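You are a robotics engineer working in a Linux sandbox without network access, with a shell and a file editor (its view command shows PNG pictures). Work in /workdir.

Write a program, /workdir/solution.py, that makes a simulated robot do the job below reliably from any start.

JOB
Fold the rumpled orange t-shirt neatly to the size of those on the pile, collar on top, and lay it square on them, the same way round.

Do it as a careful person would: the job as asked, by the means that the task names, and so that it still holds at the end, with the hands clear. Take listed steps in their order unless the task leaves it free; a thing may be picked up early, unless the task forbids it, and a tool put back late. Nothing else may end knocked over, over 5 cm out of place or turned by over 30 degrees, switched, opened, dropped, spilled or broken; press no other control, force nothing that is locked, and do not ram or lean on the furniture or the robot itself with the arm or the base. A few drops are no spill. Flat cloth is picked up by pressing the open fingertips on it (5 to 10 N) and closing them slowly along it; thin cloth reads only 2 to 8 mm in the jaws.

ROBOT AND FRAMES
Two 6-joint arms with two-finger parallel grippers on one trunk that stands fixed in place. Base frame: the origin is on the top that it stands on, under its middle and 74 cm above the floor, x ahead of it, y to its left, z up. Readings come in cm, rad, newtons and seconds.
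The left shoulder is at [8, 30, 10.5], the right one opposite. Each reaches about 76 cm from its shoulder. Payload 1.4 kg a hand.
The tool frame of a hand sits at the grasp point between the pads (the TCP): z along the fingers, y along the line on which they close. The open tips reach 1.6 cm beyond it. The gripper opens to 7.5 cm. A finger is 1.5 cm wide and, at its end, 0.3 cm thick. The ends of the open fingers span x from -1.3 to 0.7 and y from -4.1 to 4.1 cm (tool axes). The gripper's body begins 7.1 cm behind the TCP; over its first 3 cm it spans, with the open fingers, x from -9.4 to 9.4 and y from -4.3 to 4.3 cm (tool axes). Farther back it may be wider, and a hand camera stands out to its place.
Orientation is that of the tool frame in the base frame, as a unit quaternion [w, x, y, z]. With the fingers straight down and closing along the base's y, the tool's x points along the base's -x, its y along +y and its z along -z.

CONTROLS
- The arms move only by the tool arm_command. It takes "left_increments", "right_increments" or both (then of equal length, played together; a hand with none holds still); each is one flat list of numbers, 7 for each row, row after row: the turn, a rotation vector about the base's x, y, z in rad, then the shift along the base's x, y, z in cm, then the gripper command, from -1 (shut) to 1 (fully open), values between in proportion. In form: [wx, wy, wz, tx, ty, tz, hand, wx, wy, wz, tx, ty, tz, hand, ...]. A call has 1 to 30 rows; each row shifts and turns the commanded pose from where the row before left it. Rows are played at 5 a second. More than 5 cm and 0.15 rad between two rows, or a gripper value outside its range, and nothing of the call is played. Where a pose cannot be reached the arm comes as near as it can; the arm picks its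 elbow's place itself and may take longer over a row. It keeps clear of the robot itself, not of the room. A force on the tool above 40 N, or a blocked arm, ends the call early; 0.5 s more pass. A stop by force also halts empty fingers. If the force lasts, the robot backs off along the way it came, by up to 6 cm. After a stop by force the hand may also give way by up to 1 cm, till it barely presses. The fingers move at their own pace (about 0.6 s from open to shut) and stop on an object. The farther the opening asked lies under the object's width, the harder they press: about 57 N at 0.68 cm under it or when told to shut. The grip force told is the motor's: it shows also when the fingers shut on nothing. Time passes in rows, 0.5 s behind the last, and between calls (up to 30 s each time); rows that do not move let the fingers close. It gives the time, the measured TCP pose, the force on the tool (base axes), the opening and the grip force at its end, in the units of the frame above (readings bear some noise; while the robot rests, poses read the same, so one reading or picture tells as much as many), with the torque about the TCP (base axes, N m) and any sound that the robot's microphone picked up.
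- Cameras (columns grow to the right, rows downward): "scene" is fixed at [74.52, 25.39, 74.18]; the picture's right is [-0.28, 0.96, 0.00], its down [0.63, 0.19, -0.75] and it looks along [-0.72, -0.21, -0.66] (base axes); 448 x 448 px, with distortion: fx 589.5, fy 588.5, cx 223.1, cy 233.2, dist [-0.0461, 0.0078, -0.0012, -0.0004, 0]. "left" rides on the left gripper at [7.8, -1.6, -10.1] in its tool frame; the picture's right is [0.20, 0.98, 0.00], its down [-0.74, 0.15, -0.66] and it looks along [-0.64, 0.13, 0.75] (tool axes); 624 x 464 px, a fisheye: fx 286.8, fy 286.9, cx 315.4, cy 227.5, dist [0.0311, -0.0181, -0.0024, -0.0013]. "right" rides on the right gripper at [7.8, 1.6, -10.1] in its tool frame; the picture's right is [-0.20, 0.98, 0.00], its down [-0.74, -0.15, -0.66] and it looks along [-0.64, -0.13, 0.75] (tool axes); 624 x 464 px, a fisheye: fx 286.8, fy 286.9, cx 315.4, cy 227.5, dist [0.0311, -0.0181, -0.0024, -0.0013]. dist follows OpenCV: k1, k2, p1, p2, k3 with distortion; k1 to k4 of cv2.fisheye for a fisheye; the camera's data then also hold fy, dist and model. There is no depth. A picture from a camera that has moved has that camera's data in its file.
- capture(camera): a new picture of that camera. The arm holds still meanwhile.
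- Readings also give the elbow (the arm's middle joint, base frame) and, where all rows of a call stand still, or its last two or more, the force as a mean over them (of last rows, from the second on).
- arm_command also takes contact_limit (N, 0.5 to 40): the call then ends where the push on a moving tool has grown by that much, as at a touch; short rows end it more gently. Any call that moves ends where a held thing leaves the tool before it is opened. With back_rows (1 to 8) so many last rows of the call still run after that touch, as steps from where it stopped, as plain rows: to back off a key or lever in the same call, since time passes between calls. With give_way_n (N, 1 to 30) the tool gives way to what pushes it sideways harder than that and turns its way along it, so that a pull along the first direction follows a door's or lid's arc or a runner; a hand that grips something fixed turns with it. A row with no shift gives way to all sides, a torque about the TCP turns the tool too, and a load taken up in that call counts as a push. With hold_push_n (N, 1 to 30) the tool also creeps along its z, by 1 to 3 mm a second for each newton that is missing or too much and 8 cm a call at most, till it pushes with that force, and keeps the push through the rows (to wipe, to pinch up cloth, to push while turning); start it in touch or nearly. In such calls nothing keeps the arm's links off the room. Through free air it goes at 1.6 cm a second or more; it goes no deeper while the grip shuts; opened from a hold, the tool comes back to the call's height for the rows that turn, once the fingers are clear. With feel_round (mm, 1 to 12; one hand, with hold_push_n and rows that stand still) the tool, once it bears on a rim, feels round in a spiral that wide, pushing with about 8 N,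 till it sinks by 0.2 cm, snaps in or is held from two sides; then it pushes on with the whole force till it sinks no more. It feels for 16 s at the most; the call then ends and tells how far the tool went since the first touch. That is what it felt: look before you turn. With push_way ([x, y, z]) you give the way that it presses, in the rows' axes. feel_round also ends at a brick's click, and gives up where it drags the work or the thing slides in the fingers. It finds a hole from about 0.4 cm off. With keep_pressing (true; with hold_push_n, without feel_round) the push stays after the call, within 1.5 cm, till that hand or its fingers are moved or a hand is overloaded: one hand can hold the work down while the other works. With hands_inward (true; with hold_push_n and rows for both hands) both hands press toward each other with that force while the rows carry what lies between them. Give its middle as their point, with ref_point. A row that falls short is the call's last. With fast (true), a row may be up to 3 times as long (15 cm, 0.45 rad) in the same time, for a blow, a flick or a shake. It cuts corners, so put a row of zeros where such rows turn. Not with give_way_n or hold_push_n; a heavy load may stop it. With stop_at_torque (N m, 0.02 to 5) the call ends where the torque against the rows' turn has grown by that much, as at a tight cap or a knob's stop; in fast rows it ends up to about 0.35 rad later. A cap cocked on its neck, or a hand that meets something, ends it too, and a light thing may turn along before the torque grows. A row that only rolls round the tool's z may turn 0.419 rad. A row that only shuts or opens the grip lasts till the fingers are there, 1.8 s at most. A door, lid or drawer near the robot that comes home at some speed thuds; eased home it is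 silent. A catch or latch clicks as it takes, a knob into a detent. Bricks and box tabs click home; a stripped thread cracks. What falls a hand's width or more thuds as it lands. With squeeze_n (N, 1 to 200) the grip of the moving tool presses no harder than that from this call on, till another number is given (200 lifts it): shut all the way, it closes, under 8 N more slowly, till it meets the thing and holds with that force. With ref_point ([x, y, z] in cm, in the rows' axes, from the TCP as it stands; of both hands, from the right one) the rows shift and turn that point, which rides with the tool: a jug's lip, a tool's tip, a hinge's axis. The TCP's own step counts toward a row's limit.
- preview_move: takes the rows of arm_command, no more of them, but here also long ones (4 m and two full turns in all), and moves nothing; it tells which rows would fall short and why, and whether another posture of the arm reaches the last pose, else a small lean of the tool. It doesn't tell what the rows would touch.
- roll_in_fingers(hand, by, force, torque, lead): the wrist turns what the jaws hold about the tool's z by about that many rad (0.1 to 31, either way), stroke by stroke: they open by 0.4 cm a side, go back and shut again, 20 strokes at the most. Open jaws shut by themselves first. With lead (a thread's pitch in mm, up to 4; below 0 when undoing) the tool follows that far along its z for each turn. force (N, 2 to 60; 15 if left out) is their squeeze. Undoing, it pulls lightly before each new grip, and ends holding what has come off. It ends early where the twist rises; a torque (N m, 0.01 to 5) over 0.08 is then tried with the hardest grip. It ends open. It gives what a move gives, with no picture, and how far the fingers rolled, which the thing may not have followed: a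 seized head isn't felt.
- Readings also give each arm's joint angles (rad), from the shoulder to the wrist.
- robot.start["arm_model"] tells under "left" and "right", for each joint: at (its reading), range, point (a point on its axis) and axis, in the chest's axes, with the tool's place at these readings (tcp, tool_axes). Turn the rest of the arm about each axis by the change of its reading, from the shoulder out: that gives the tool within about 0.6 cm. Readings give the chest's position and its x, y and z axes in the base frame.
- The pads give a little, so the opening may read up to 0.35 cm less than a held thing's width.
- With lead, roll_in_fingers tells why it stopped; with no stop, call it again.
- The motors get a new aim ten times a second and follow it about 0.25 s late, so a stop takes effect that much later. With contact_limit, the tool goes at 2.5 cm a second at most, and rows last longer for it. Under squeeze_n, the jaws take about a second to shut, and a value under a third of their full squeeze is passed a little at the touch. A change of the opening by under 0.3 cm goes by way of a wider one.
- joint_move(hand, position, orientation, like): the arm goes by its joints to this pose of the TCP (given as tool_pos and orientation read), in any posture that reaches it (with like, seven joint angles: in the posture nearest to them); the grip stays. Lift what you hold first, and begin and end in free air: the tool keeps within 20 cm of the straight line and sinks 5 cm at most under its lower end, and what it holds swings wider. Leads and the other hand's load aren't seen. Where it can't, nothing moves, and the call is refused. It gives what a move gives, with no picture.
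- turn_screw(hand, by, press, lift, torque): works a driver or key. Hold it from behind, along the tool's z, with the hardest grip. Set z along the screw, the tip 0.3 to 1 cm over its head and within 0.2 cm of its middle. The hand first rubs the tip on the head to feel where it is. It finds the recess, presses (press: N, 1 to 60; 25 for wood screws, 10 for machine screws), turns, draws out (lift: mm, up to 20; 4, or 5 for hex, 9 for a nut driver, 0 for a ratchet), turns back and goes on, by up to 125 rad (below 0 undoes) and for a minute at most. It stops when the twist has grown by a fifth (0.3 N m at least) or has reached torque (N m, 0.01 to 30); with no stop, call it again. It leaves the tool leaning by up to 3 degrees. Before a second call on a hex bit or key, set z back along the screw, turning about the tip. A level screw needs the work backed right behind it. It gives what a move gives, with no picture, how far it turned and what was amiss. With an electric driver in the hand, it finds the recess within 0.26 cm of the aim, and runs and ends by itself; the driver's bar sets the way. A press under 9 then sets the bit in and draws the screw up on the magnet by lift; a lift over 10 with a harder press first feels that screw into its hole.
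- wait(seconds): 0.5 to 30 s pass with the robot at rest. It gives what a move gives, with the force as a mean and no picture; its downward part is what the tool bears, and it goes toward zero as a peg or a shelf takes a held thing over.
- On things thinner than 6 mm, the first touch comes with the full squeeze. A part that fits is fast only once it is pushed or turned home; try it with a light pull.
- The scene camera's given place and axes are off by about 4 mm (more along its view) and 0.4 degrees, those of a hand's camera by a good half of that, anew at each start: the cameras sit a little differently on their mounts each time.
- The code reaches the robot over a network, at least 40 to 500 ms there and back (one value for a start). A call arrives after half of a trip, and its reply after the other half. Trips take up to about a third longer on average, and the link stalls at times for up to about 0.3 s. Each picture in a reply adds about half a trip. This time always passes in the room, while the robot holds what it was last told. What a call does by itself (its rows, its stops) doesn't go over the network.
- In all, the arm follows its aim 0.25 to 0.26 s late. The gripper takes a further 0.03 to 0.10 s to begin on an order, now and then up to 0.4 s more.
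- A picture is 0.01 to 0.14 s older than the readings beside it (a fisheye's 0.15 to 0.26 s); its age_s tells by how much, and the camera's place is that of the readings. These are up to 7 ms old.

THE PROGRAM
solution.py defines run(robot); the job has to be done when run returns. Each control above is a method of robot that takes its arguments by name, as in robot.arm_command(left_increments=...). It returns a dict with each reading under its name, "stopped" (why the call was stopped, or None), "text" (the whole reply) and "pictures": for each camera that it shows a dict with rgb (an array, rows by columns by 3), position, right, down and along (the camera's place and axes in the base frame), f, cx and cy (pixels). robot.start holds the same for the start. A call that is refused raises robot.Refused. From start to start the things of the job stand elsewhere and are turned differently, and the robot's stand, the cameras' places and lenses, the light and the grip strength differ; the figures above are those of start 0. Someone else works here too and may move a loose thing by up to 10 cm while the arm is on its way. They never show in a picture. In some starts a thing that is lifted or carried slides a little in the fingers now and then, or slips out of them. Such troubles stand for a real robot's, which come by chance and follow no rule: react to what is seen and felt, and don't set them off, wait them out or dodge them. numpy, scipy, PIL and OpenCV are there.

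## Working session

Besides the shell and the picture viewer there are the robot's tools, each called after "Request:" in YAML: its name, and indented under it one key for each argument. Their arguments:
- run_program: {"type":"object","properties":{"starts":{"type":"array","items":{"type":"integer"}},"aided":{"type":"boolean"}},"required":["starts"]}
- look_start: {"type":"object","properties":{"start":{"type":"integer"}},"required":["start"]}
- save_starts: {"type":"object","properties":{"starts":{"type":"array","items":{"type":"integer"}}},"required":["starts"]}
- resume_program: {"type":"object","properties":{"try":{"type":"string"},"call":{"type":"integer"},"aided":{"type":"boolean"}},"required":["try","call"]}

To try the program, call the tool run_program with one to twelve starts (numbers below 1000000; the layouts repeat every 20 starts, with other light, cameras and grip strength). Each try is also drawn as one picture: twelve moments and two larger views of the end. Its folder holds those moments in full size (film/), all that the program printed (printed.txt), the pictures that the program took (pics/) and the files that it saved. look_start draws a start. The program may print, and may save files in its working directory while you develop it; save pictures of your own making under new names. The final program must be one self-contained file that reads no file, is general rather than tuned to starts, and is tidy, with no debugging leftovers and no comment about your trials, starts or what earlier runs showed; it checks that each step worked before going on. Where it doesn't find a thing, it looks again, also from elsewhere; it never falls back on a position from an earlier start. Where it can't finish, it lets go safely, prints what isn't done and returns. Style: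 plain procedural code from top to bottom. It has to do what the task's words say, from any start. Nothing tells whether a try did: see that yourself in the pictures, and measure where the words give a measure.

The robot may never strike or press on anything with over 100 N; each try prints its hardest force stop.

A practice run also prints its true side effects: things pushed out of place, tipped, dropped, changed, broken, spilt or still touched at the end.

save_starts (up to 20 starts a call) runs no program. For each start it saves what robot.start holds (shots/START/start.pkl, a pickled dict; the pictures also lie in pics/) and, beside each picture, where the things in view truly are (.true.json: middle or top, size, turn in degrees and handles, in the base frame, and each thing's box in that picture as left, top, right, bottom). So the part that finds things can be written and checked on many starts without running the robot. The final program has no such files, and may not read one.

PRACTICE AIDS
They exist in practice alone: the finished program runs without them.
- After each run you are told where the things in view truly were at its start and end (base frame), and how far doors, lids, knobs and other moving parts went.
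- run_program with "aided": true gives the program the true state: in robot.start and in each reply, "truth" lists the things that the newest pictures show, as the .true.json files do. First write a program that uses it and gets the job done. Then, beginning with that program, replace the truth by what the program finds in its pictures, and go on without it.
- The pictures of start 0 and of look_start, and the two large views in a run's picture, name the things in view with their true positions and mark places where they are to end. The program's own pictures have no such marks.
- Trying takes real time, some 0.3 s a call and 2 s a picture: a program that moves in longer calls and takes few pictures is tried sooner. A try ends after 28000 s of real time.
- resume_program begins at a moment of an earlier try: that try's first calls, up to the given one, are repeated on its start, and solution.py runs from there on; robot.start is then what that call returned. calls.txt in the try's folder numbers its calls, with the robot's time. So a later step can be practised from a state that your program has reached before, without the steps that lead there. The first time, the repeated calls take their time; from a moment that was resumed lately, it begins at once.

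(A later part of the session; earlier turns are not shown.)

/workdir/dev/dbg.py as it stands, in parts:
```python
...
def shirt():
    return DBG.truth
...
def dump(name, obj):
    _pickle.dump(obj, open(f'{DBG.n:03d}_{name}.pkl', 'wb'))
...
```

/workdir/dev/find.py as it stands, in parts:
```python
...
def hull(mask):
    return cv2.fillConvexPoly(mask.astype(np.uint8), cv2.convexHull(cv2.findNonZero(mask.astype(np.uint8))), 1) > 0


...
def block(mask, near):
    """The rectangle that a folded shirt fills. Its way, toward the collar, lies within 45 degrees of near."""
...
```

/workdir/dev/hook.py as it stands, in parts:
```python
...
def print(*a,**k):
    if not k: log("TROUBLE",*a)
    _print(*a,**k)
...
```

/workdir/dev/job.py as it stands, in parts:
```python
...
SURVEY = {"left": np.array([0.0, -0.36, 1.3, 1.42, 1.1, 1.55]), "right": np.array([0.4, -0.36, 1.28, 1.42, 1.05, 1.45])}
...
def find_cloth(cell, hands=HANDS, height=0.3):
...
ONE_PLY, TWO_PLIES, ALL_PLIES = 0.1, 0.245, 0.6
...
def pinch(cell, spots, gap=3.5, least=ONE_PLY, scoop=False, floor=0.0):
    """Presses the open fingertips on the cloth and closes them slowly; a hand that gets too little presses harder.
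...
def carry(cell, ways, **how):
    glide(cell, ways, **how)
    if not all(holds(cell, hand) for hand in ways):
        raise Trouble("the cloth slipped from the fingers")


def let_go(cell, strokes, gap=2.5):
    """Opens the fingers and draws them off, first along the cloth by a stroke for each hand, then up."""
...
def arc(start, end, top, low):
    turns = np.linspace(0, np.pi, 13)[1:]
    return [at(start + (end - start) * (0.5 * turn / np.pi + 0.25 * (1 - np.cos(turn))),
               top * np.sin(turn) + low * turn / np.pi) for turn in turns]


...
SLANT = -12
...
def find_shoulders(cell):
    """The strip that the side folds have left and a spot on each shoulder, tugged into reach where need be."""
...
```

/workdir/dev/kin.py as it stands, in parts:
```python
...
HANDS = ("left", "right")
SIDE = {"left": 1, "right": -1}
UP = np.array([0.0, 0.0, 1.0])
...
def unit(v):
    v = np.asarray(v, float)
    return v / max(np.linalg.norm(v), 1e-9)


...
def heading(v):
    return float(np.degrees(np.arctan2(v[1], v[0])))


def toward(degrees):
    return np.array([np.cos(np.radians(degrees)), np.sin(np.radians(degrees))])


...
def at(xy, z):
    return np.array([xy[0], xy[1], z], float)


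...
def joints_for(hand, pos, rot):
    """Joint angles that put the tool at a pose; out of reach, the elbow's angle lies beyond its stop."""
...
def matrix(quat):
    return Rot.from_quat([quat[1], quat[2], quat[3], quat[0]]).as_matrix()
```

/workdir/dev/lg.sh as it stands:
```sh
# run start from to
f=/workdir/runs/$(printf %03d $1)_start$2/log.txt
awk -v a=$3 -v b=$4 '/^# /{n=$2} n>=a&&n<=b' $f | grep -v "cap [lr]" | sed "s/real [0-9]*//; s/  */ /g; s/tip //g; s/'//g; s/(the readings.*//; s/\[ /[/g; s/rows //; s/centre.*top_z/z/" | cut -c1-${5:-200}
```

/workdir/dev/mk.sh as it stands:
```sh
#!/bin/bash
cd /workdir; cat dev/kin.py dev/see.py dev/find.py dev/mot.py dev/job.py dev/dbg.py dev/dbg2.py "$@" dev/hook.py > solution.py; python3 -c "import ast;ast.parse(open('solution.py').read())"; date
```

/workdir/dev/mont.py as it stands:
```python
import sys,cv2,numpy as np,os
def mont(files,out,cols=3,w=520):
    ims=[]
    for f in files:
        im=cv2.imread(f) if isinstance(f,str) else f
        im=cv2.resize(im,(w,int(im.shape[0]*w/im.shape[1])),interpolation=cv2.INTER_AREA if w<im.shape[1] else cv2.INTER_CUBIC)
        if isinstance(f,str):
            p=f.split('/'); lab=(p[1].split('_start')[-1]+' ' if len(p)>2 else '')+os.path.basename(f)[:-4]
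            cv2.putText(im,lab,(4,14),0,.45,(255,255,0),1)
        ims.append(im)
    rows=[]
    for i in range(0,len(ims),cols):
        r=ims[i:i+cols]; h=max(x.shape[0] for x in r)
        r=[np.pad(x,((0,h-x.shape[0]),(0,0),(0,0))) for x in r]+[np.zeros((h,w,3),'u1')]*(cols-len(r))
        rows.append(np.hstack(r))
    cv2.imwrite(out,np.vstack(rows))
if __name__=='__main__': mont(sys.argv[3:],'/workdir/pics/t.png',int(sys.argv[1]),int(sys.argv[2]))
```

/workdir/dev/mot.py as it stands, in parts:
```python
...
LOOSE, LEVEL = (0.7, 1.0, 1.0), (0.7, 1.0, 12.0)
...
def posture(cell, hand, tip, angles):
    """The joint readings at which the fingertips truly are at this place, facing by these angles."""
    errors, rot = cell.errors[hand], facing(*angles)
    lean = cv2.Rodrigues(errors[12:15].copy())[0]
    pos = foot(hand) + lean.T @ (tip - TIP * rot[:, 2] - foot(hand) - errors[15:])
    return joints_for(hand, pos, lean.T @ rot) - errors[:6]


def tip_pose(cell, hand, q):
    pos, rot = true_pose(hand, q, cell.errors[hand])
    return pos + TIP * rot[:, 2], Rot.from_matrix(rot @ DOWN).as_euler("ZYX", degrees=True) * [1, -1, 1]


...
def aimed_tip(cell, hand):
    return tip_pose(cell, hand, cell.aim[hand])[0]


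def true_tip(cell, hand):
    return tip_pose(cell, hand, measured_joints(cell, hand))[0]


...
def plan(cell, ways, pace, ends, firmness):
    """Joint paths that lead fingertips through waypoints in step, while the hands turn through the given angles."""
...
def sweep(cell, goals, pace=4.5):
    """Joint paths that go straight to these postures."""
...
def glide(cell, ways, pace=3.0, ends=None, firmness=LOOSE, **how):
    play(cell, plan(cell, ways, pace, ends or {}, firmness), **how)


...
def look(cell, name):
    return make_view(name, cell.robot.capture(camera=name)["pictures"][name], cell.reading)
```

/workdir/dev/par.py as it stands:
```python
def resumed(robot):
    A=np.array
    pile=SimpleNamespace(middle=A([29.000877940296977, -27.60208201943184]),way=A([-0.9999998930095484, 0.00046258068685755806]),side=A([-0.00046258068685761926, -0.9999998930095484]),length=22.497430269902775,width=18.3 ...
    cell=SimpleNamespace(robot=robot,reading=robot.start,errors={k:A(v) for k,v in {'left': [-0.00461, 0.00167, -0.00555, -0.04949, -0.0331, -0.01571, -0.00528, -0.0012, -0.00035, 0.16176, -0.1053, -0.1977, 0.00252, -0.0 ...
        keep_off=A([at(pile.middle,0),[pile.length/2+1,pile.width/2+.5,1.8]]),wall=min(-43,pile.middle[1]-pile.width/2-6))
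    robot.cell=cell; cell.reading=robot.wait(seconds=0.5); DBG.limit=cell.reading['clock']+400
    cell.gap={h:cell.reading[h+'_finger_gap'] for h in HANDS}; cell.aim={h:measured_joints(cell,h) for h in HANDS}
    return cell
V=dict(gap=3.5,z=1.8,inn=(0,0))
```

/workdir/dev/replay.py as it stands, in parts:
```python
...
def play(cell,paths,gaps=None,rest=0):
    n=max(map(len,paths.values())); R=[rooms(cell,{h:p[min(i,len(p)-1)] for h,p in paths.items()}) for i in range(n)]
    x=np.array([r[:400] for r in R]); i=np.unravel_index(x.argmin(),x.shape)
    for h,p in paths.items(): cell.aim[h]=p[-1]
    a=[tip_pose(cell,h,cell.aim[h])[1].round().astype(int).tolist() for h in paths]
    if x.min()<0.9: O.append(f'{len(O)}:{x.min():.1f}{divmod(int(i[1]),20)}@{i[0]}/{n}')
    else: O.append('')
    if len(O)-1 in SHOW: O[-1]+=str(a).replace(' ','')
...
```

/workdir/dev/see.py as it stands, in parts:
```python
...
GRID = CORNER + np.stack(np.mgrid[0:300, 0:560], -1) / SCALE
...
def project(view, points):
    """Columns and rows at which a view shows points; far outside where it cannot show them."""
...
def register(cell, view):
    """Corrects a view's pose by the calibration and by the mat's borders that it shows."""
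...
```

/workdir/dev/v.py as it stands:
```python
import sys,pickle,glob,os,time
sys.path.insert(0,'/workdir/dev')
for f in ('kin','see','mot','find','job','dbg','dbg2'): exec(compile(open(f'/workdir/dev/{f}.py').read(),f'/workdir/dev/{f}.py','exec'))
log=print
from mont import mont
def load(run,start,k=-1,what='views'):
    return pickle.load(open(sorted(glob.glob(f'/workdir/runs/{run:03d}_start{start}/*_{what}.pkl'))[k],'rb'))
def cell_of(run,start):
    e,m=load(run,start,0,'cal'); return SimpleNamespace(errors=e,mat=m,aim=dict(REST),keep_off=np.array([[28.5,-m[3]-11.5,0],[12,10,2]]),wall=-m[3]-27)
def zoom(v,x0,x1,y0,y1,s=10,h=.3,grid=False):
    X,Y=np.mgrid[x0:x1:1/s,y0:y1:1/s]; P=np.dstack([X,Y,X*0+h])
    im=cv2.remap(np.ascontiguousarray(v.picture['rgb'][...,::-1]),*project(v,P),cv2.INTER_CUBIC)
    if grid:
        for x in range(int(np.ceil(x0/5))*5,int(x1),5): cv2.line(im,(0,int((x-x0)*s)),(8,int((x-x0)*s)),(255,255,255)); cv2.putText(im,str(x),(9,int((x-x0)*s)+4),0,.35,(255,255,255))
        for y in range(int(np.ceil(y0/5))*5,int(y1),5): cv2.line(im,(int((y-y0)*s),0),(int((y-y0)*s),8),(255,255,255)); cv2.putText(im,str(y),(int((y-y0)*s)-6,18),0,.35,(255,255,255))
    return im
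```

View /workdir/pics/t.png

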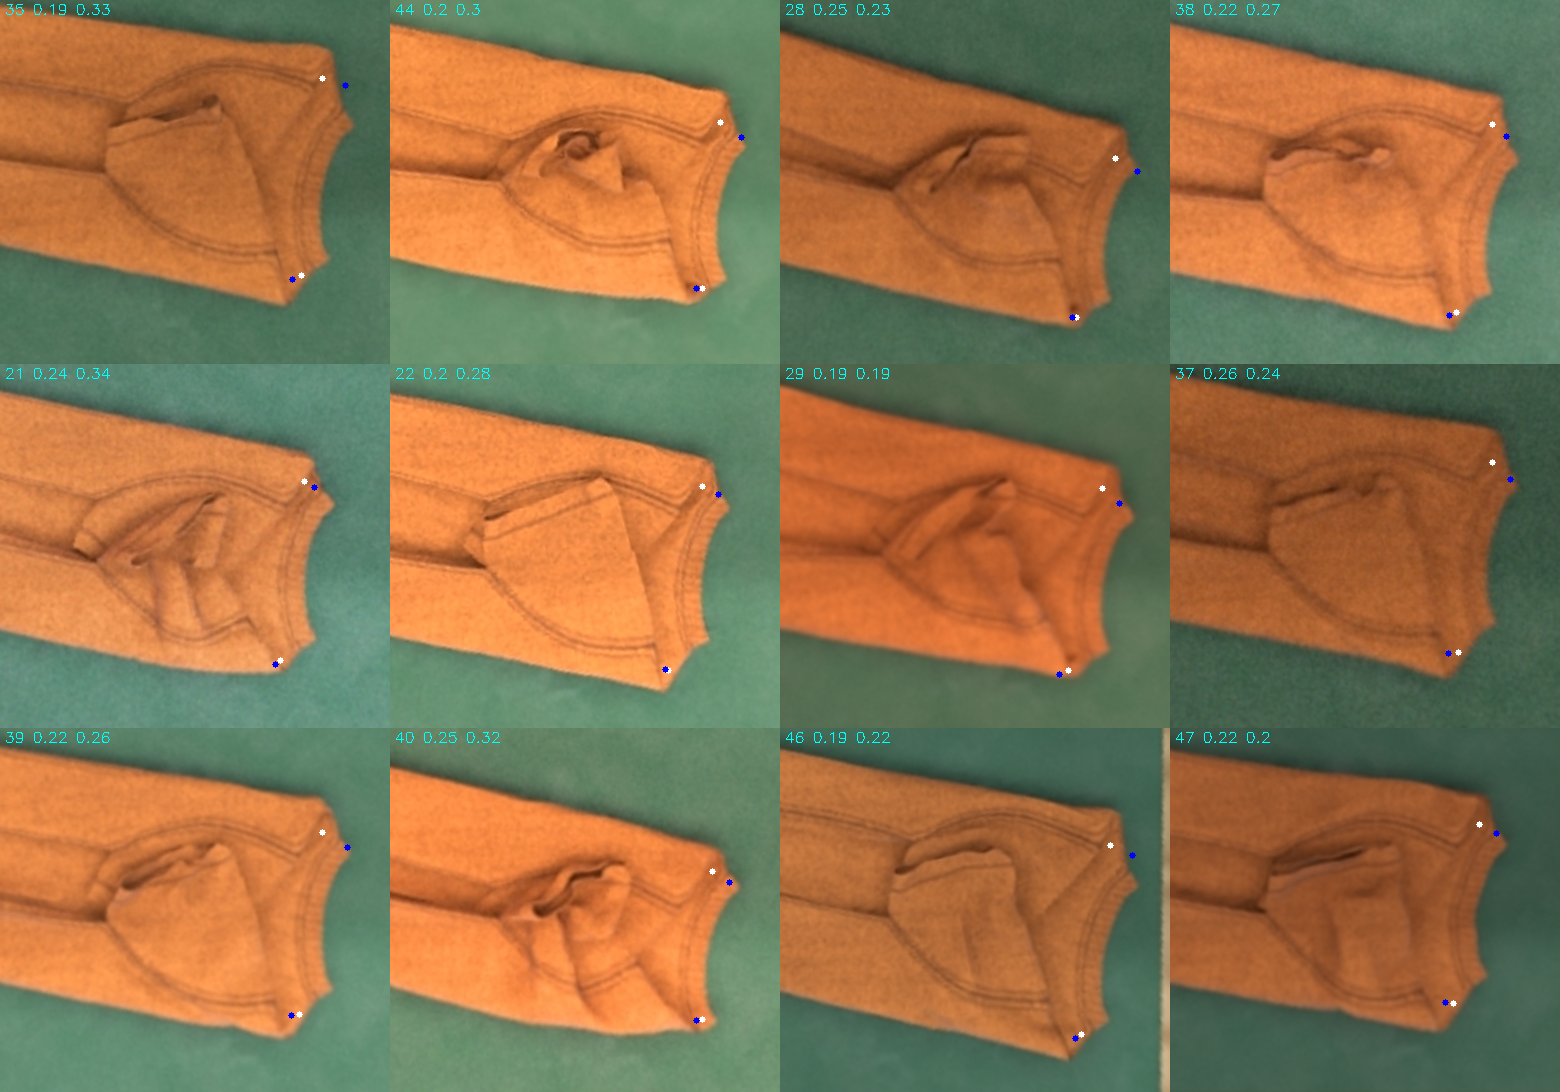

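```bash
cd /workdir; cat dev/e14.py | cut -c1-260; cat dev/res.py | cut -c1-260; cat dev/emb.py; sed -n 138,146p runs/031_start35/calls.txt | cut -c1-150
```

```text
def run(robot):
    cell=resumed(robot)
    cloth, strip, spots = find_shoulders(cell)
    if V.get('old'):
        points=GRID[cloth.outside<-1.3]; spots={h:(points[(points @ (0.8 * strip.way - SIDE[h] * strip.side)).argmax()],spots[h][1]) for h in HANDS}
    spots={h:(p-V['inn'][h=='right']*strip.way,a) for h,(p,a) in spots.items()}
    pinch(cell, spots, gap=V.get('gap',4.5))
    crease = (GRID[cloth.mask] @ strip.way).max() - cell.pile.length + 1.1
    draws, turns = {}, {}; z=V['z']
    for hand, (corner, _) in spots.items():
        reach, drawn = corner @ strip.way - crease, corner + 4 * strip.way
        draws[hand] = [at(corner, 1), at(drawn, 1.5)]
        turns[hand] = arc(drawn, drawn - (2 * reach-V.get('less',0)) * strip.way, 0.72 * reach-(z-1.8)/2, z)
    carry(cell, draws, pace=1.5)
    carry(cell, turns, pace=2.2, ends={"left": (SLANT - 30, 10, 25), "right": (SLANT + 30, 25, 25)})
    for n in HANDS+('scene',): look(cell,n)
    print('flap',round((shirt()['neck']-(true_tip(cell,'left')+true_tip(cell,'right'))/2)[:2]@strip.way,1),[cell.reading[h+'_finger_gap'] for h in HANDS])
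    let_go(cell, dict.fromkeys(HANDS, -V.get('stroke',3) * strip.way), gap=V.get('open',2))
    c=find_cloth(cell,height=1.5); b=block(hull(c.mask),SLANT-90); print(round(b.length,1),round(b.width,1),b.middle,heading(b.way),shirt()['top_z'])
exec(open('/workdir/dev/v.py').read())
d=sorted(glob.glob('/workdir/runs/*'))[-1]; ims=[cv2.imread(f) for f in sorted(glob.glob(d+'/*_[%s]_?.jpg'%sys.argv[1]))]
v=pickle.load(open(sorted(glob.glob(d+'/*_pile.pkl'))[-1],'rb')); y=-27.5+float(sys.argv[2]); ims.append(zoom(v,13,45,y-16,y+16,14,6,True))
f=cv2.imread(d+'/film.png'); ims.append(f[650:900,250:520])
mont(ims,'/workdir/pics/t.png',4,400)
exec(open('/workdir/dev/v.py').read())
r,s=int(sys.argv[1]),int(sys.argv[2]); cell=cell_of(r,s); p=pile_in(cell,load(r,s,0,'pile'),3.3)
open('/workdir/dev/par.py','w').write(f'''
def resumed(robot):
    A=np.array
    pile=SimpleNamespace(middle=A({p.middle.tolist()}),way=A({p.way.tolist()}),side=A({p.side.tolist()}),length={p.length},width={p.width},top=3.3)
    cell=SimpleNamespace(robot=robot,reading=robot.start,errors={{k:A(v) for k,v in { {k:v.round(5).tolist() for k,v in cell.errors.items()} }.items()}},mat=A({cell.mat.tolist()}),missed=[],pile=pile,
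        keep_off=A([at(pile.middle,0),[pile.length/2+1,pile.width/2+.5,1.8]]),wall=min(-43,pile.middle[1]-pile.width/2-6))
    robot.cell=cell; cell.reading=robot.wait(seconds=0.5); DBG.limit=cell.reading['clock']+400
    cell.gap={{h:cell.reading[h+'_finger_gap'] for h in HANDS}}; cell.aim={{h:measured_joints(cell,h) for h in HANDS}}
    return cell
V={sys.argv[3] if len(sys.argv)>3 else None}
''')
138 345.1 s arm_command
139 345.2 s capture
140 345.4 s capture
141 345.5 s capture
142 350.4 s arm_command
143 354.6 s arm_command
144 356.6 s arm_command
145 362.8 s arm_command
146 364.1 s arm_command
```

```bash
cd /workdir; cat > dev/e15.py <<'E'

def snap(cell,names=('scene','left','right')):
    for n in names: v=register(cell,look(cell,n)); dump('snap',v)
def run(robot):
    cell=resumed(robot)
    cloth, strip, spots = find_shoulders(cell)
    spots={h:(p-V.get('inn',(0,0))[h=='right']*strip.way-SIDE[h]*V.get('out',(0,0))[h=='right']*strip.side,np.add(a,V.get('a'+h[0],0))) for h,(p,a) in spots.items()}
    pinch(cell, spots, gap=V.get('gap',3.5), least=V.get('least',ONE_PLY))
    crease = (GRID[cloth.mask] @ strip.way).max() - cell.pile.length + V.get('cr',1.3)
    draws, turns = {}, {}
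    for hand, (corner, _) in spots.items():
        reach, drawn = corner @ strip.way - crease, corner + 4 * strip.way
        draws[hand] = [at(corner, 1), at(drawn, 1.5)]
        turns[hand] = arc(drawn, drawn - 2 * reach * strip.way, V.get('top',.72) * reach, 1.8)
    carry(cell, draws, pace=1.5)
    paths=plan(cell,turns,2.2,V.get('ends',{"left": (SLANT - 30, 10, 25), "right": (SLANT + 30, 25, 25)}),LOOSE); n=len(paths['left'])
    cuts=[0,int(.4*n),int(.7*n),n] if V.get('film') else [0,n]
    for a,b in zip(cuts,cuts[1:]):
        play(cell,{h:p[a:b] for h,p in paths.items()},rest=1); snap(cell)
    print('flap',round((shirt()['neck']-(true_tip(cell,'left')+true_tip(cell,'right'))/2)[:2]@strip.way,1),[cell.reading[h+'_finger_gap'] for h in HANDS])
    let_go(cell, dict.fromkeys(HANDS, -V.get('stroke',3) * strip.way), gap=V.get('open',2))
    c=find_cloth(cell,height=1.5); b=block(hull(c.mask),SLANT-90); print(round(b.length,1),round(b.width,1),b.middle,heading(b.way),shirt())
E
cat > dev/snaps.py <<'E'
exec(open('/workdir/dev/v.py').read())
d=sorted(glob.glob('/workdir/runs/*'))[-1]; ims=[]
for f in sorted(glob.glob(d+'/*_snap.pkl')):
    v=pickle.load(open(f,'rb')); im=np.ascontiguousarray(v.picture['rgb'][...,::-1])
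    if v.name=='scene':
        u,w=[int(x) for x in project(v,np.array([26,4,6.]))]; im=cv2.resize(im[w-100:w+100,max(u-130,0):u+140],None,fx=2,fy=2,interpolation=cv2.INTER_CUBIC)
    ims.append(im)
vs=pickle.load(open(sorted(glob.glob(d+'/*_views.pkl'))[-1],'rb')); ims+=[zoom(v,8,38,-18,22,10,1.5) for v in vs]
mont(ims,'/workdir/pics/t.png',3 if len(ims)>6 else 6,400 if len(ims)>6 else 320)
E
python3 dev/emb.py 31 35 "dict(film=1)"; dev/mk.sh dev/par.py dev/e15.py
```

```text
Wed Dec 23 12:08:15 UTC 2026
```

Request:
resume_program:
  try: "031_start35"
  call: 138
  aided: true

```text
start 35: the program ran to its end; ended at 379 s after 26 calls; force stops 0; side effects: none; picture: runs/032_start35/film.png
truly, at the start (base frame, cm): orange t-shirt middle [21.3, 11.5, 2.4], its own corners (two of the hem, then the upper outer ends) [[20.3, 14.4, 0.1], [19.3, 12.0, 0.1], [24.2, 6.9, 0.1], [13.1, 12.1, 0.7]], the middle of its top edge [27.4, 12.2, 1.0], 23% lying open; folded orange t-shirt middle [28.5, -32.5, 3.1], turned 91.0 degrees; folded orange t-shirt middle [27.5, -32.9, 1.0], turned 89.0 degrees; cool pack middle [36.2, 45.5, 0.8], turned -179.0 degrees; test strip box middle [24.2, 45.7, 0.9], turned 178.0 degrees; blue mailer left inner wall middle [27.6, 56.5, 0.2], turned to 0.0 degrees (shut 90.0, open 0.0); pond sample flask middle [12.5, 45.5, 1.0], turned -178.0 degrees; blue mailer left wall top middle [27.6, 60.1, 0.2], turned to 0.0 degrees (shut 90.0, open 0.0); blue mailer left front ear middle [37.0, 64.8, 0.2], turned to -0.0 degrees (shut 90.0, open 0.0); blue mailer left outer wall middle [27.6, 63.8, 0.2], turned to 0.0 degrees (shut 90.0, open 0.0)
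truly, at the end (base frame, cm): orange t-shirt middle [23.9, 0.4, 1.4], its own corners (two of the hem, then the upper outer ends) [[27.8, -11.1, 1.3], [20.2, -9.7, 1.5], [25.0, -2.6, 0.5], [26.8, 4.8, 1.3]], the middle of its top edge [23.4, -9.7, 1.6], 29% lying open; folded orange t-shirt middle [28.5, -32.5, 3.1], turned 91.0 degrees
truly, parts that move: blue mailer left inner wall turns from 90 (shut) to 0 (open) degrees: 0 at the start, 0 to 0 on the way, 0 at the end; blue mailer left wall top turns from 90 (shut) to 0 (open) degrees: 0 at the start, 0 to 0 on the way, 0 at the end; blue mailer left front ear turns from 90 (shut) to 0 (open) degrees: -0 at the start, -0 to -0 on the way, -0 at the end; blue mailer left outer wall turns from 90 (shut) to 0 (open) degrees: 0 at the start, 0 to 0 on the way, 0 at the end; blue mailer front wall turns from 90 (shut) to 0 (open) degrees: 0 at the start, 0 to 0 on the way, 0 at the end; blue mailer left back ear turns from 90 (shut) to 0 (open) degrees: 0 at the start, 0 to 0 on the way, 0 at the end; blue mailer left lid wing turns from 90 (shut) to 0 (open) degrees: 0 at the start, 0 to 0 on the way, 0 at the end
flap 0.7 [0.16, 0.28]
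21.3 20.4 [23.44 -0.44] -99.25 {'name': 'orange t-shirt', 'centre': [23.9, 0.4, 1.4], 'corners': [[34.7, 8.1, 2.4], [16.2, 10.9, 1.0], [13.9, -9.4, 0.7], [31.9, -12.2, 0.3]], 'top_z': 4.5, 'own_corners': [[27.8, -11.1, 1.3], [20.2, -9.7, 1.5], [25.0, -2.6, 0.5], [26.8, 4.8, 1.3]], 'lies_open': 0.29, 'neck': [23.4, -9.7, 1.6]}
```

```bash
cd /workdir; python3 dev/snaps.py
```

```text
(no output)
```

View /workdir/pics/t.png

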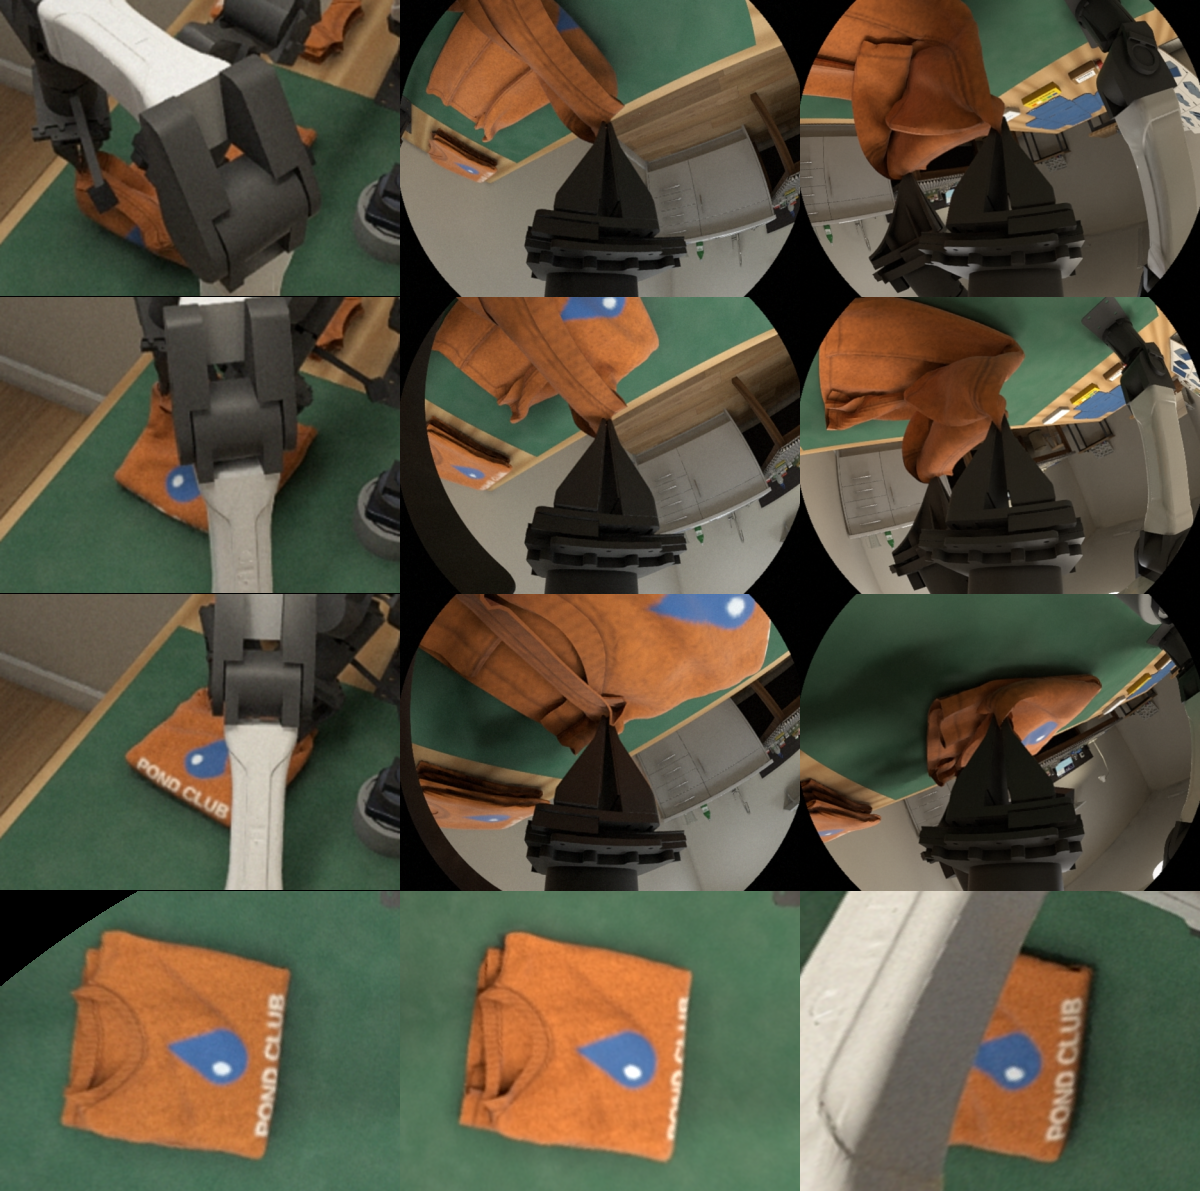

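```bash
cd /workdir; sed -i "s/plan(cell,turns,2.2,/plan(cell,turns,V.get('pace',2.2),/; s/rest=1); snap(cell)/rest=V.get('rest',0)); snap(cell)/" dev/e15.py; python3 dev/emb.py 31 35 "dict()"; dev/mk.sh dev/par.py dev/e15.py
```

```text
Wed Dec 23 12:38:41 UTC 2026
```

Request:
resume_program:
  try: "031_start35"
  call: 138
  aided: true

```text
start 35: the program ran to its end; ended at 375 s after 18 calls; force stops 0; side effects: none; picture: runs/033_start35/film.png
truly, at the start (base frame, cm): orange t-shirt middle [21.3, 11.5, 2.4], its own corners (two of the hem, then the upper outer ends) [[20.3, 14.4, 0.1], [19.3, 12.0, 0.1], [24.2, 6.9, 0.1], [13.1, 12.1, 0.7]], the middle of its top edge [27.4, 12.2, 1.0], 23% lying open; folded orange t-shirt middle [28.5, -32.5, 3.1], turned 91.0 degrees; folded orange t-shirt middle [27.5, -32.9, 1.0], turned 89.0 degrees; cool pack middle [36.2, 45.5, 0.8], turned -179.0 degrees; test strip box middle [24.2, 45.7, 0.9], turned 178.0 degrees; blue mailer left inner wall middle [27.6, 56.5, 0.2], turned to 0.0 degrees (shut 90.0, open 0.0); pond sample flask middle [12.5, 45.5, 1.0], turned -178.0 degrees; blue mailer left wall top middle [27.6, 60.1, 0.2], turned to 0.0 degrees (shut 90.0, open 0.0); blue mailer left front ear middle [37.0, 64.8, 0.2], turned to -0.0 degrees (shut 90.0, open 0.0); blue mailer left outer wall middle [27.6, 63.8, 0.2], turned to 0.0 degrees (shut 90.0, open 0.0)
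truly, at the end (base frame, cm): orange t-shirt middle [23.8, -0.7, 1.4], its own corners (two of the hem, then the upper outer ends) [[28.7, -11.2, 1.2], [20.6, -10.0, 1.4], [25.5, -5.1, 0.7], [26.7, 5.2, 1.2]], the middle of its top edge [23.2, -11.6, 1.5], 28% lying open; folded orange t-shirt middle [28.5, -32.5, 3.1], turned 91.0 degrees
truly, parts that move: blue mailer left inner wall turns from 90 (shut) to 0 (open) degrees: 0 at the start, 0 to 0 on the way, 0 at the end; blue mailer left wall top turns from 90 (shut) to 0 (open) degrees: 0 at the start, 0 to 0 on the way, 0 at the end; blue mailer left front ear turns from 90 (shut) to 0 (open) degrees: -0 at the start, -0 to -0 on the way, -0 at the end; blue mailer left outer wall turns from 90 (shut) to 0 (open) degrees: 0 at the start, 0 to 0 on the way, 0 at the end; blue mailer left back ear turns from 90 (shut) to 0 (open) degrees: 0 at the start, 0 to 0 on the way, 0 at the end; blue mailer left lid wing turns from 90 (shut) to 0 (open) degrees: 0 at the start, 0 to 0 on the way, 0 at the end
flap 1.4 [0.16, 0.3]
21.4 20.0 [23.36 -1.51] -98.25000000000001 {'name': 'orange t-shirt', 'centre': [23.8, -0.7, 1.4], 'corners': [[34.3, 7.2, 1.6], [15.7, 9.2, 1.6], [12.6, -9.7, 1.2], [32.1, -12.2, 0.3]], 'top_z': 4.4, 'own_corners': [[28.7, -11.2, 1.2], [20.6, -10.0, 1.4], [25.5, -5.1, 0.7], [26.7, 5.2, 1.2]], 'lies_open': 0.28, 'neck': [23.2, -11.6, 1.5]}
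```

```bash
cd /workdir; python3 dev/snaps.py
```

```text
(no output)
```

View /workdir/pics/t.png

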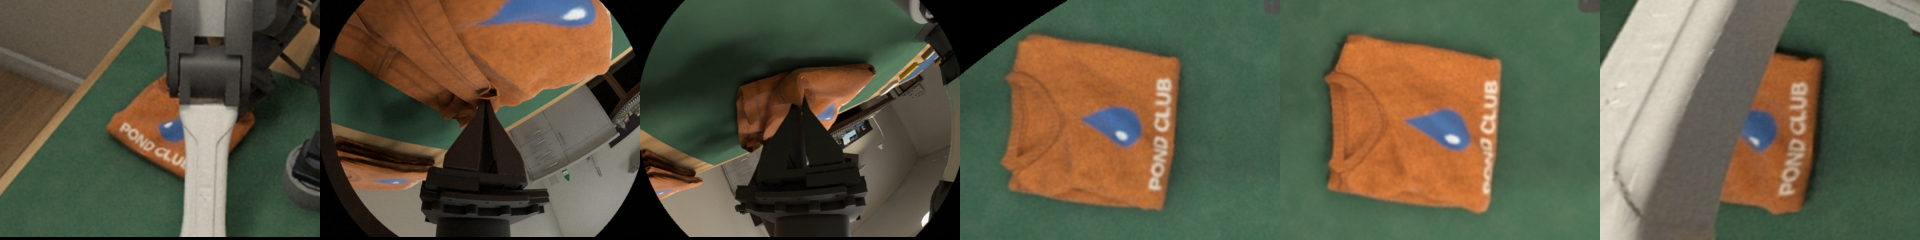

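```bash
cd /workdir; cat > /tmp/a.py <<'E'
exec(open('/workdir/dev/v.py').read())
for s,tip,a in ((35,[29.8,-11.8,8.4],[-55,19,22]),(44,[28.3,-12.3,9.],[-63,21,14]),(29,[30.2,-12.2,9.8],[-61,22,16])):
    cell=cell_of(31,s); cell.aim['left']=posture(cell,'left',np.array(tip),a)
    print(s,[tip_pose(cell,'left',q)[0].round(1).tolist() for q in sweep(cell,{'left':SURVEY['left']})['left'][:8]])
E
python3 /tmp/a.py; dev/lg.sh 33 35 0 16 260
```

```text
35 [[31.2, -10.3, 10.2], [32.4, -8.7, 12.0], [33.5, -7.0, 13.8], [34.4, -5.3, 15.6], [35.1, -3.6, 17.4], [35.7, -1.8, 19.2], [36.1, -0.0, 21.0], [36.4, 1.8, 22.8]]
44 [[29.7, -10.8, 10.8], [30.9, -9.2, 12.6], [32.0, -7.5, 14.4], [32.9, -5.8, 16.2], [33.7, -4.1, 18.0], [34.3, -2.3, 19.8], [34.8, -0.5, 21.5], [35.1, 1.3, 23.3]]
29 [[31.6, -10.5, 11.6], [32.8, -8.7, 13.4], [33.8, -6.9, 15.2], [34.6, -5.0, 17.0], [35.3, -3.1, 18.8], [35.8, -1.2, 20.6], [36.1, 0.7, 22.3], [36.3, 2.6, 24.1]]
# 1 wait 
# 2 t 347.2 2 | l [29.6 17.8 39. ] [71 -21 -47] err [-0. -0. 0.] F [-1 -2 -3] gap 0.3 | r [22.1 -9.3 39.5] [-42 -17 49] err [-0.1 -0.1 0.4] F [-1 -1 -2] gap 0.21
# 5 cap scene {z: 3.9, own_corners: [[25.3, -14.1, 0.9], [18.8, -12.5, 1.7], [30.7, 19.3, 0.8], [22.4, 18.3, 1.7]], lies_open: 0.52, neck: [28.8, 26.8, 0.2]}
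cloth 794 printed 1.64
block [24.54 6.65] 81.75 [42.26 19.29 0.97 1.11]
pinch [array([35.2, 25.2]), array([20. , 26.8])] [[-54.0, 23.0, -0.0], [69.0, 27.0, 3.0]] 1.33
# 6 t 352.4 17 | l [37.1 28.8 9.6] [-53 24 0] err [-0.1 -0.3 0.6] F [1 -1 1] gap 3.5 | r [17.4 22.3 9.7] [68 28 5] err [-0.5 -0.5 0.6] F [1 0 -1] gap 3.51
ROOM -1.4 [((31, 6), -1.4), ((31, 6), -0.1)]
# 7 t 356.5 12 | l [35.3 24.6 0.5] [-53 24 0] err [0.1 -0.5 1.8] F [-2 0 12] gap 0.18 | r [20.4 28.3 1.1] [68 32 3] err [0.4 1.3 3.4] F [-2 -7 2] gap 0.31
# 8 t 358.6 5 | l [35. 29. 1.5] [-54 21 -3] err [-0.7 -0.1 -0. ] F [-3 0 0] gap 0.18 | r [20.4 30.9 2.5] [72 38 9] err [-0.1 0.1 1. ] F [1 3 2] gap 0.31
# 9 t 364.9 22 | l [29.5 -7.2 2.3] [-51 14 21] err [-0.8 0.8 0.5] F [-4 7 -1] gap 0.16 | r [15.7 -4.5 2.9] [13 33 26] err [0.3 0.7 1. ] F [0 3 2] gap 0.3
# 10 cap scene {z: 4.8, own_corners: [[29.5, -10.7, 0.8], [20.4, -9.8, 1.6], [25.3, -5.1, 0.6], [26.6, 5.1, 1.3]], lies_open: 0.27, neck: [23.6, -4.6, 2.5]}
TROUBLE flap 1.4 [0.16, 0.3]
# 13 t 367.2 3 | l [30.1 -8.9 2.4] [-51 16 22] err [-0.1 0.1 0.4] F [-1 4 0] gap 2.04 | r [15.2 -5.7 2.6] [13 32 25] err [-0.1 0.5 0.6] F [0 1 0] gap 2.01
# 14 t 369.9 8 | l [29.7 -11.8 9.3] [-55 19 22] err [-0.1 0.1 -0.2] F [1 -4 1] gap 4.01 | r [14.5 -9.1 9.6] [5 30 13] err [-0.3 0.1 0.1] F [1 -4 -3] gap 3.97
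# 15 t 374.6 20 | l [29.7 17.8 39.2] [71 -21 -47] err [0.1 -0. 0.2] F [1 -2 0] gap 0.23 | r [22.1 -8.9 39.6] [-42 -16 49] err [-0.1 0.4 0.5] F [0 2 -3] gap 0.34
```

View /workdir/runs/033_start35/film.png

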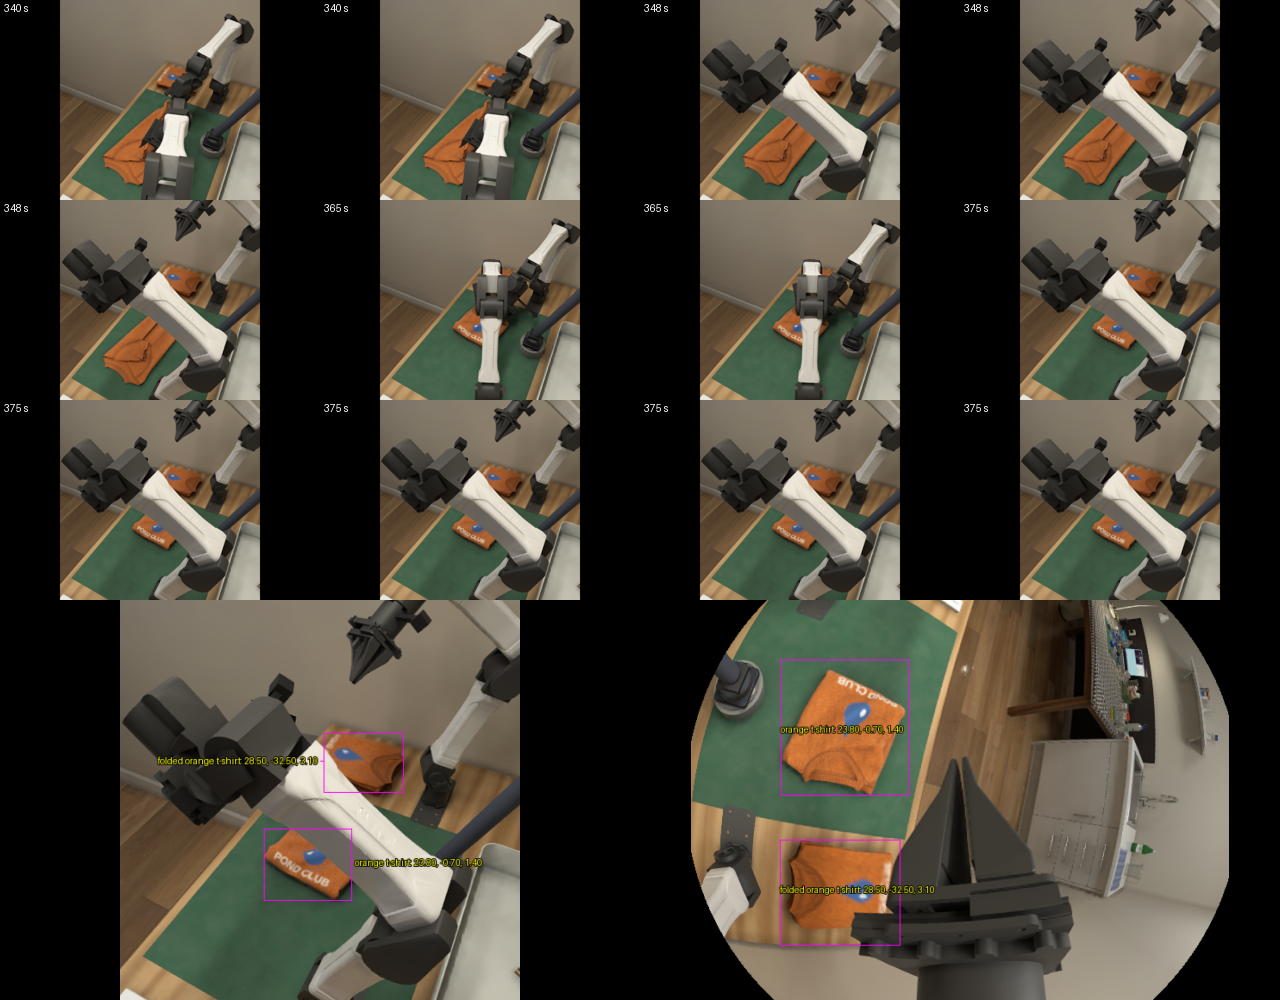

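```bash
cd /workdir; cat > dev/e16.py <<'E'

def snap(cell,names=('scene','left','right')):
    for n in names: v=register(cell,look(cell,n)); dump('snap',v)
def run(robot):
    cell=resumed(robot); way=toward(81.75); cell.gap={h:0 for h in HANDS}
    for h,e in (('left',[-0.6,0.6,0.2]),('right',[0.5,0.6,0.5])):
        cell.aim[h]=joints_for(h,np.array(cell.reading[h+'_tool_pos'])-e,matrix(cell.reading[h+'_orientation']))
    if V.get('film'): snap(cell)
    strokes=dict.fromkeys(HANDS, -V.get('stroke',3) * way); gap=2
    glide(cell, {hand: [aimed_tip(cell, hand) + at(unit(stroke) * gap / 2, 0.2)] for hand, stroke in strokes.items()},
          pace=0.07 + gap / 6, firmness=(9, 9, 9), gaps=dict.fromkeys(strokes, np.linspace(0.5, gap, 4)[1:]))
    if V.get('film'): snap(cell)
    tips = {hand: aimed_tip(cell, hand) + at(stroke, 0.5) for hand, stroke in strokes.items()}
    paths = plan(cell, {hand: [tip, tip + 7 * UP] for hand, tip in tips.items()}, 1.4, {}, LOOSE)
    play(cell, paths, {hand: [gap] * (len(path) - 3) + [gap + 1, gap + 2] for hand, path in paths.items()})
    snap(cell)
    c=find_cloth(cell,height=1.5); b=block(hull(c.mask),SLANT-90); print(round(b.length,1),round(b.width,1),b.middle,heading(b.way),shirt()['neck'])
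E
python3 dev/emb.py 31 35 "dict(film=1)"; dev/mk.sh dev/par.py dev/e16.py
```

```text
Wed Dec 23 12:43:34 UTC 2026
```

Request:
resume_program:
  try: "031_start35"
  call: 145
  aided: true

```text
start 35: the program ran to its end; ended at 375 s after 16 calls; force stops 0; side effects: none; picture: runs/034_start35/film.png
truly, at the start (base frame, cm): orange t-shirt middle [21.3, 11.5, 2.4], its own corners (two of the hem, then the upper outer ends) [[20.3, 14.4, 0.1], [19.3, 12.0, 0.1], [24.2, 6.9, 0.1], [13.1, 12.1, 0.7]], the middle of its top edge [27.4, 12.2, 1.0], 23% lying open; folded orange t-shirt middle [28.5, -32.5, 3.1], turned 91.0 degrees; folded orange t-shirt middle [27.5, -32.9, 1.0], turned 89.0 degrees; cool pack middle [36.2, 45.5, 0.8], turned -179.0 degrees; test strip box middle [24.2, 45.7, 0.9], turned 178.0 degrees; blue mailer left inner wall middle [27.6, 56.5, 0.2], turned to 0.0 degrees (shut 90.0, open 0.0); pond sample flask middle [12.5, 45.5, 1.0], turned -178.0 degrees; blue mailer left wall top middle [27.6, 60.1, 0.2], turned to 0.0 degrees (shut 90.0, open 0.0); blue mailer left front ear middle [37.0, 64.8, 0.2], turned to -0.0 degrees (shut 90.0, open 0.0); blue mailer left outer wall middle [27.6, 63.8, 0.2], turned to 0.0 degrees (shut 90.0, open 0.0)
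truly, at the end (base frame, cm): orange t-shirt middle [23.0, 0.6, 1.5], its own corners (two of the hem, then the upper outer ends) [[26.8, -11.3, 1.3], [18.4, -9.6, 1.5], [25.2, -4.0, 0.6], [22.8, 7.0, 2.0]], the middle of its top edge [23.6, -8.3, 1.9], 27% lying open; folded orange t-shirt middle [28.5, -32.5, 3.1], turned 91.0 degrees
truly, parts that move: blue mailer left inner wall turns from 90 (shut) to 0 (open) degrees: 0 at the start, 0 to 0 on the way, 0 at the end; blue mailer left wall top turns from 90 (shut) to 0 (open) degrees: 0 at the start, 0 to 0 on the way, 0 at the end; blue mailer left front ear turns from 90 (shut) to 0 (open) degrees: -0 at the start, -0 to -0 on the way, -0 at the end; blue mailer left outer wall turns from 90 (shut) to 0 (open) degrees: 0 at the start, 0 to 0 on the way, 0 at the end; blue mailer left lid wing turns from 90 (shut) to 0 (open) degrees: 0 at the start, 0 to 0 on the way, 0 at the end
21.0 19.7 [22.75 -0.77] -99.25 [23.6, -8.3, 1.9]
```

```bash
cd /workdir; python3 dev/snaps.py
```

```text
(no output)
```

View /workdir/pics/t.png

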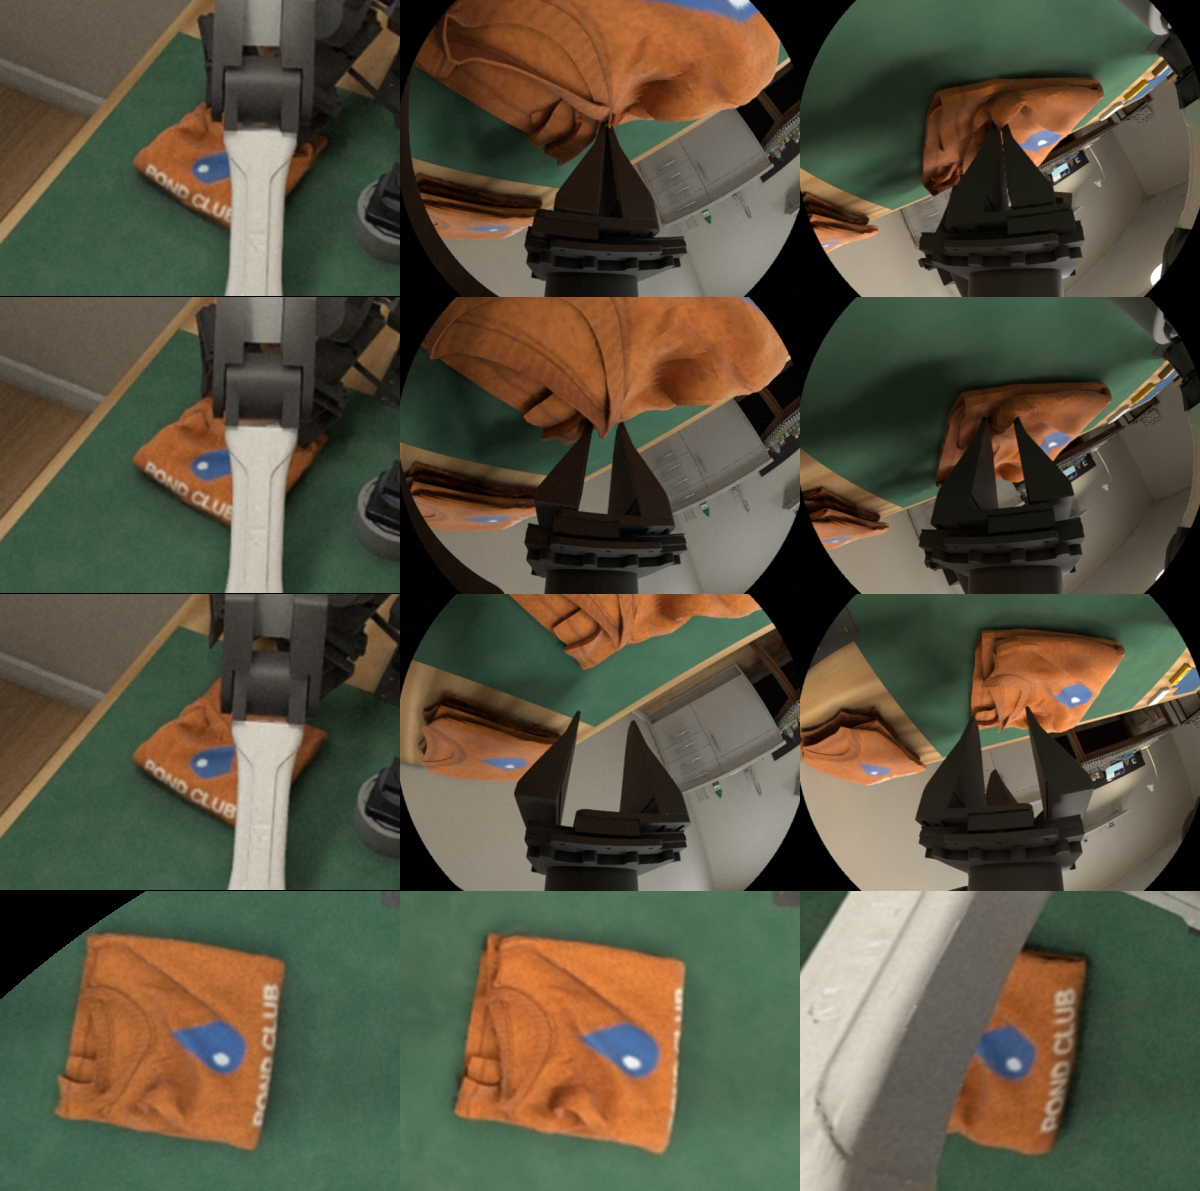

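```bash
cd /workdir; python3 dev/emb.py 31 35 "dict(out=(.6,0),inn=(.7,0),cr=.7)"; dev/mk.sh dev/par.py dev/e15.py
```

```text
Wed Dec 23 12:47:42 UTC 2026
```

Request:
resume_program:
  try: "031_start35"
  call: 138
  aided: true

```text
start 35: the program ran to its end; ended at 375 s after 18 calls; force stops 0; side effects: none; picture: runs/035_start35/film.png
truly, at the start (base frame, cm): orange t-shirt middle [21.3, 11.5, 2.4], its own corners (two of the hem, then the upper outer ends) [[20.3, 14.4, 0.1], [19.3, 12.0, 0.1], [24.2, 6.9, 0.1], [13.1, 12.1, 0.7]], the middle of its top edge [27.4, 12.2, 1.0], 23% lying open; folded orange t-shirt middle [28.5, -32.5, 3.1], turned 91.0 degrees; folded orange t-shirt middle [27.5, -32.9, 1.0], turned 89.0 degrees; cool pack middle [36.2, 45.5, 0.8], turned -179.0 degrees; test strip box middle [24.2, 45.7, 0.9], turned 178.0 degrees; blue mailer left inner wall middle [27.6, 56.5, 0.2], turned to 0.0 degrees (shut 90.0, open 0.0); pond sample flask middle [12.5, 45.5, 1.0], turned -178.0 degrees; blue mailer left wall top middle [27.6, 60.1, 0.2], turned to 0.0 degrees (shut 90.0, open 0.0); blue mailer left front ear middle [37.0, 64.8, 0.2], turned to -0.0 degrees (shut 90.0, open 0.0); blue mailer left outer wall middle [27.6, 63.8, 0.2], turned to 0.0 degrees (shut 90.0, open 0.0)
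truly, at the end (base frame, cm): orange t-shirt middle [23.6, 0.1, 1.4], its own corners (two of the hem, then the upper outer ends) [[28.3, -10.5, 0.7], [19.4, -9.4, 1.6], [24.0, -2.9, 0.5], [26.7, 5.6, 1.5]], the middle of its top edge [23.1, -10.3, 1.7], 27% lying open; folded orange t-shirt middle [28.5, -32.5, 3.1], turned 91.0 degrees
truly, parts that move: blue mailer left inner wall turns from 90 (shut) to 0 (open) degrees: 0 at the start, 0 to 0 on the way, 0 at the end; blue mailer left wall top turns from 90 (shut) to 0 (open) degrees: 0 at the start, 0 to 0 on the way, 0 at the end; blue mailer left front ear turns from 90 (shut) to 0 (open) degrees: -0 at the start, -0 to -0 on the way, -0 at the end; blue mailer left outer wall turns from 90 (shut) to 0 (open) degrees: 0 at the start, 0 to 0 on the way, 0 at the end; blue mailer left back ear turns from 90 (shut) to 0 (open) degrees: 0 at the start, 0 to 0 on the way, 0 at the end; blue mailer left lid wing turns from 90 (shut) to 0 (open) degrees: 0 at the start, 0 to 0 on the way, 0 at the end
flap 1.1 [0.2, 0.28]
21.2 20.2 [23.27 -0.71] -98.25000000000001 {'name': 'orange t-shirt', 'centre': [23.6, 0.1, 1.4], 'corners': [[34.4, 8.0, 1.0], [15.8, 10.4, 1.6], [13.2, -9.0, 0.7], [31.1, -12.2, 0.3]], 'top_z': 4.0, 'own_corners': [[28.3, -10.5, 0.7], [19.4, -9.4, 1.6], [24.0, -2.9, 0.5], [26.7, 5.6, 1.5]], 'lies_open': 0.27, 'neck': [23.1, -10.3, 1.7]}
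```

```bash
cd /workdir; python3 dev/snaps.py; cp pics/t.png pics/a1.png; python3 dev/emb.py 31 35 "dict(out=(.6,0),inn=(.7,0),cr=.7,top=.55)"; dev/mk.sh dev/par.py dev/e15.py
```

```text
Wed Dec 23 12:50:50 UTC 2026
```

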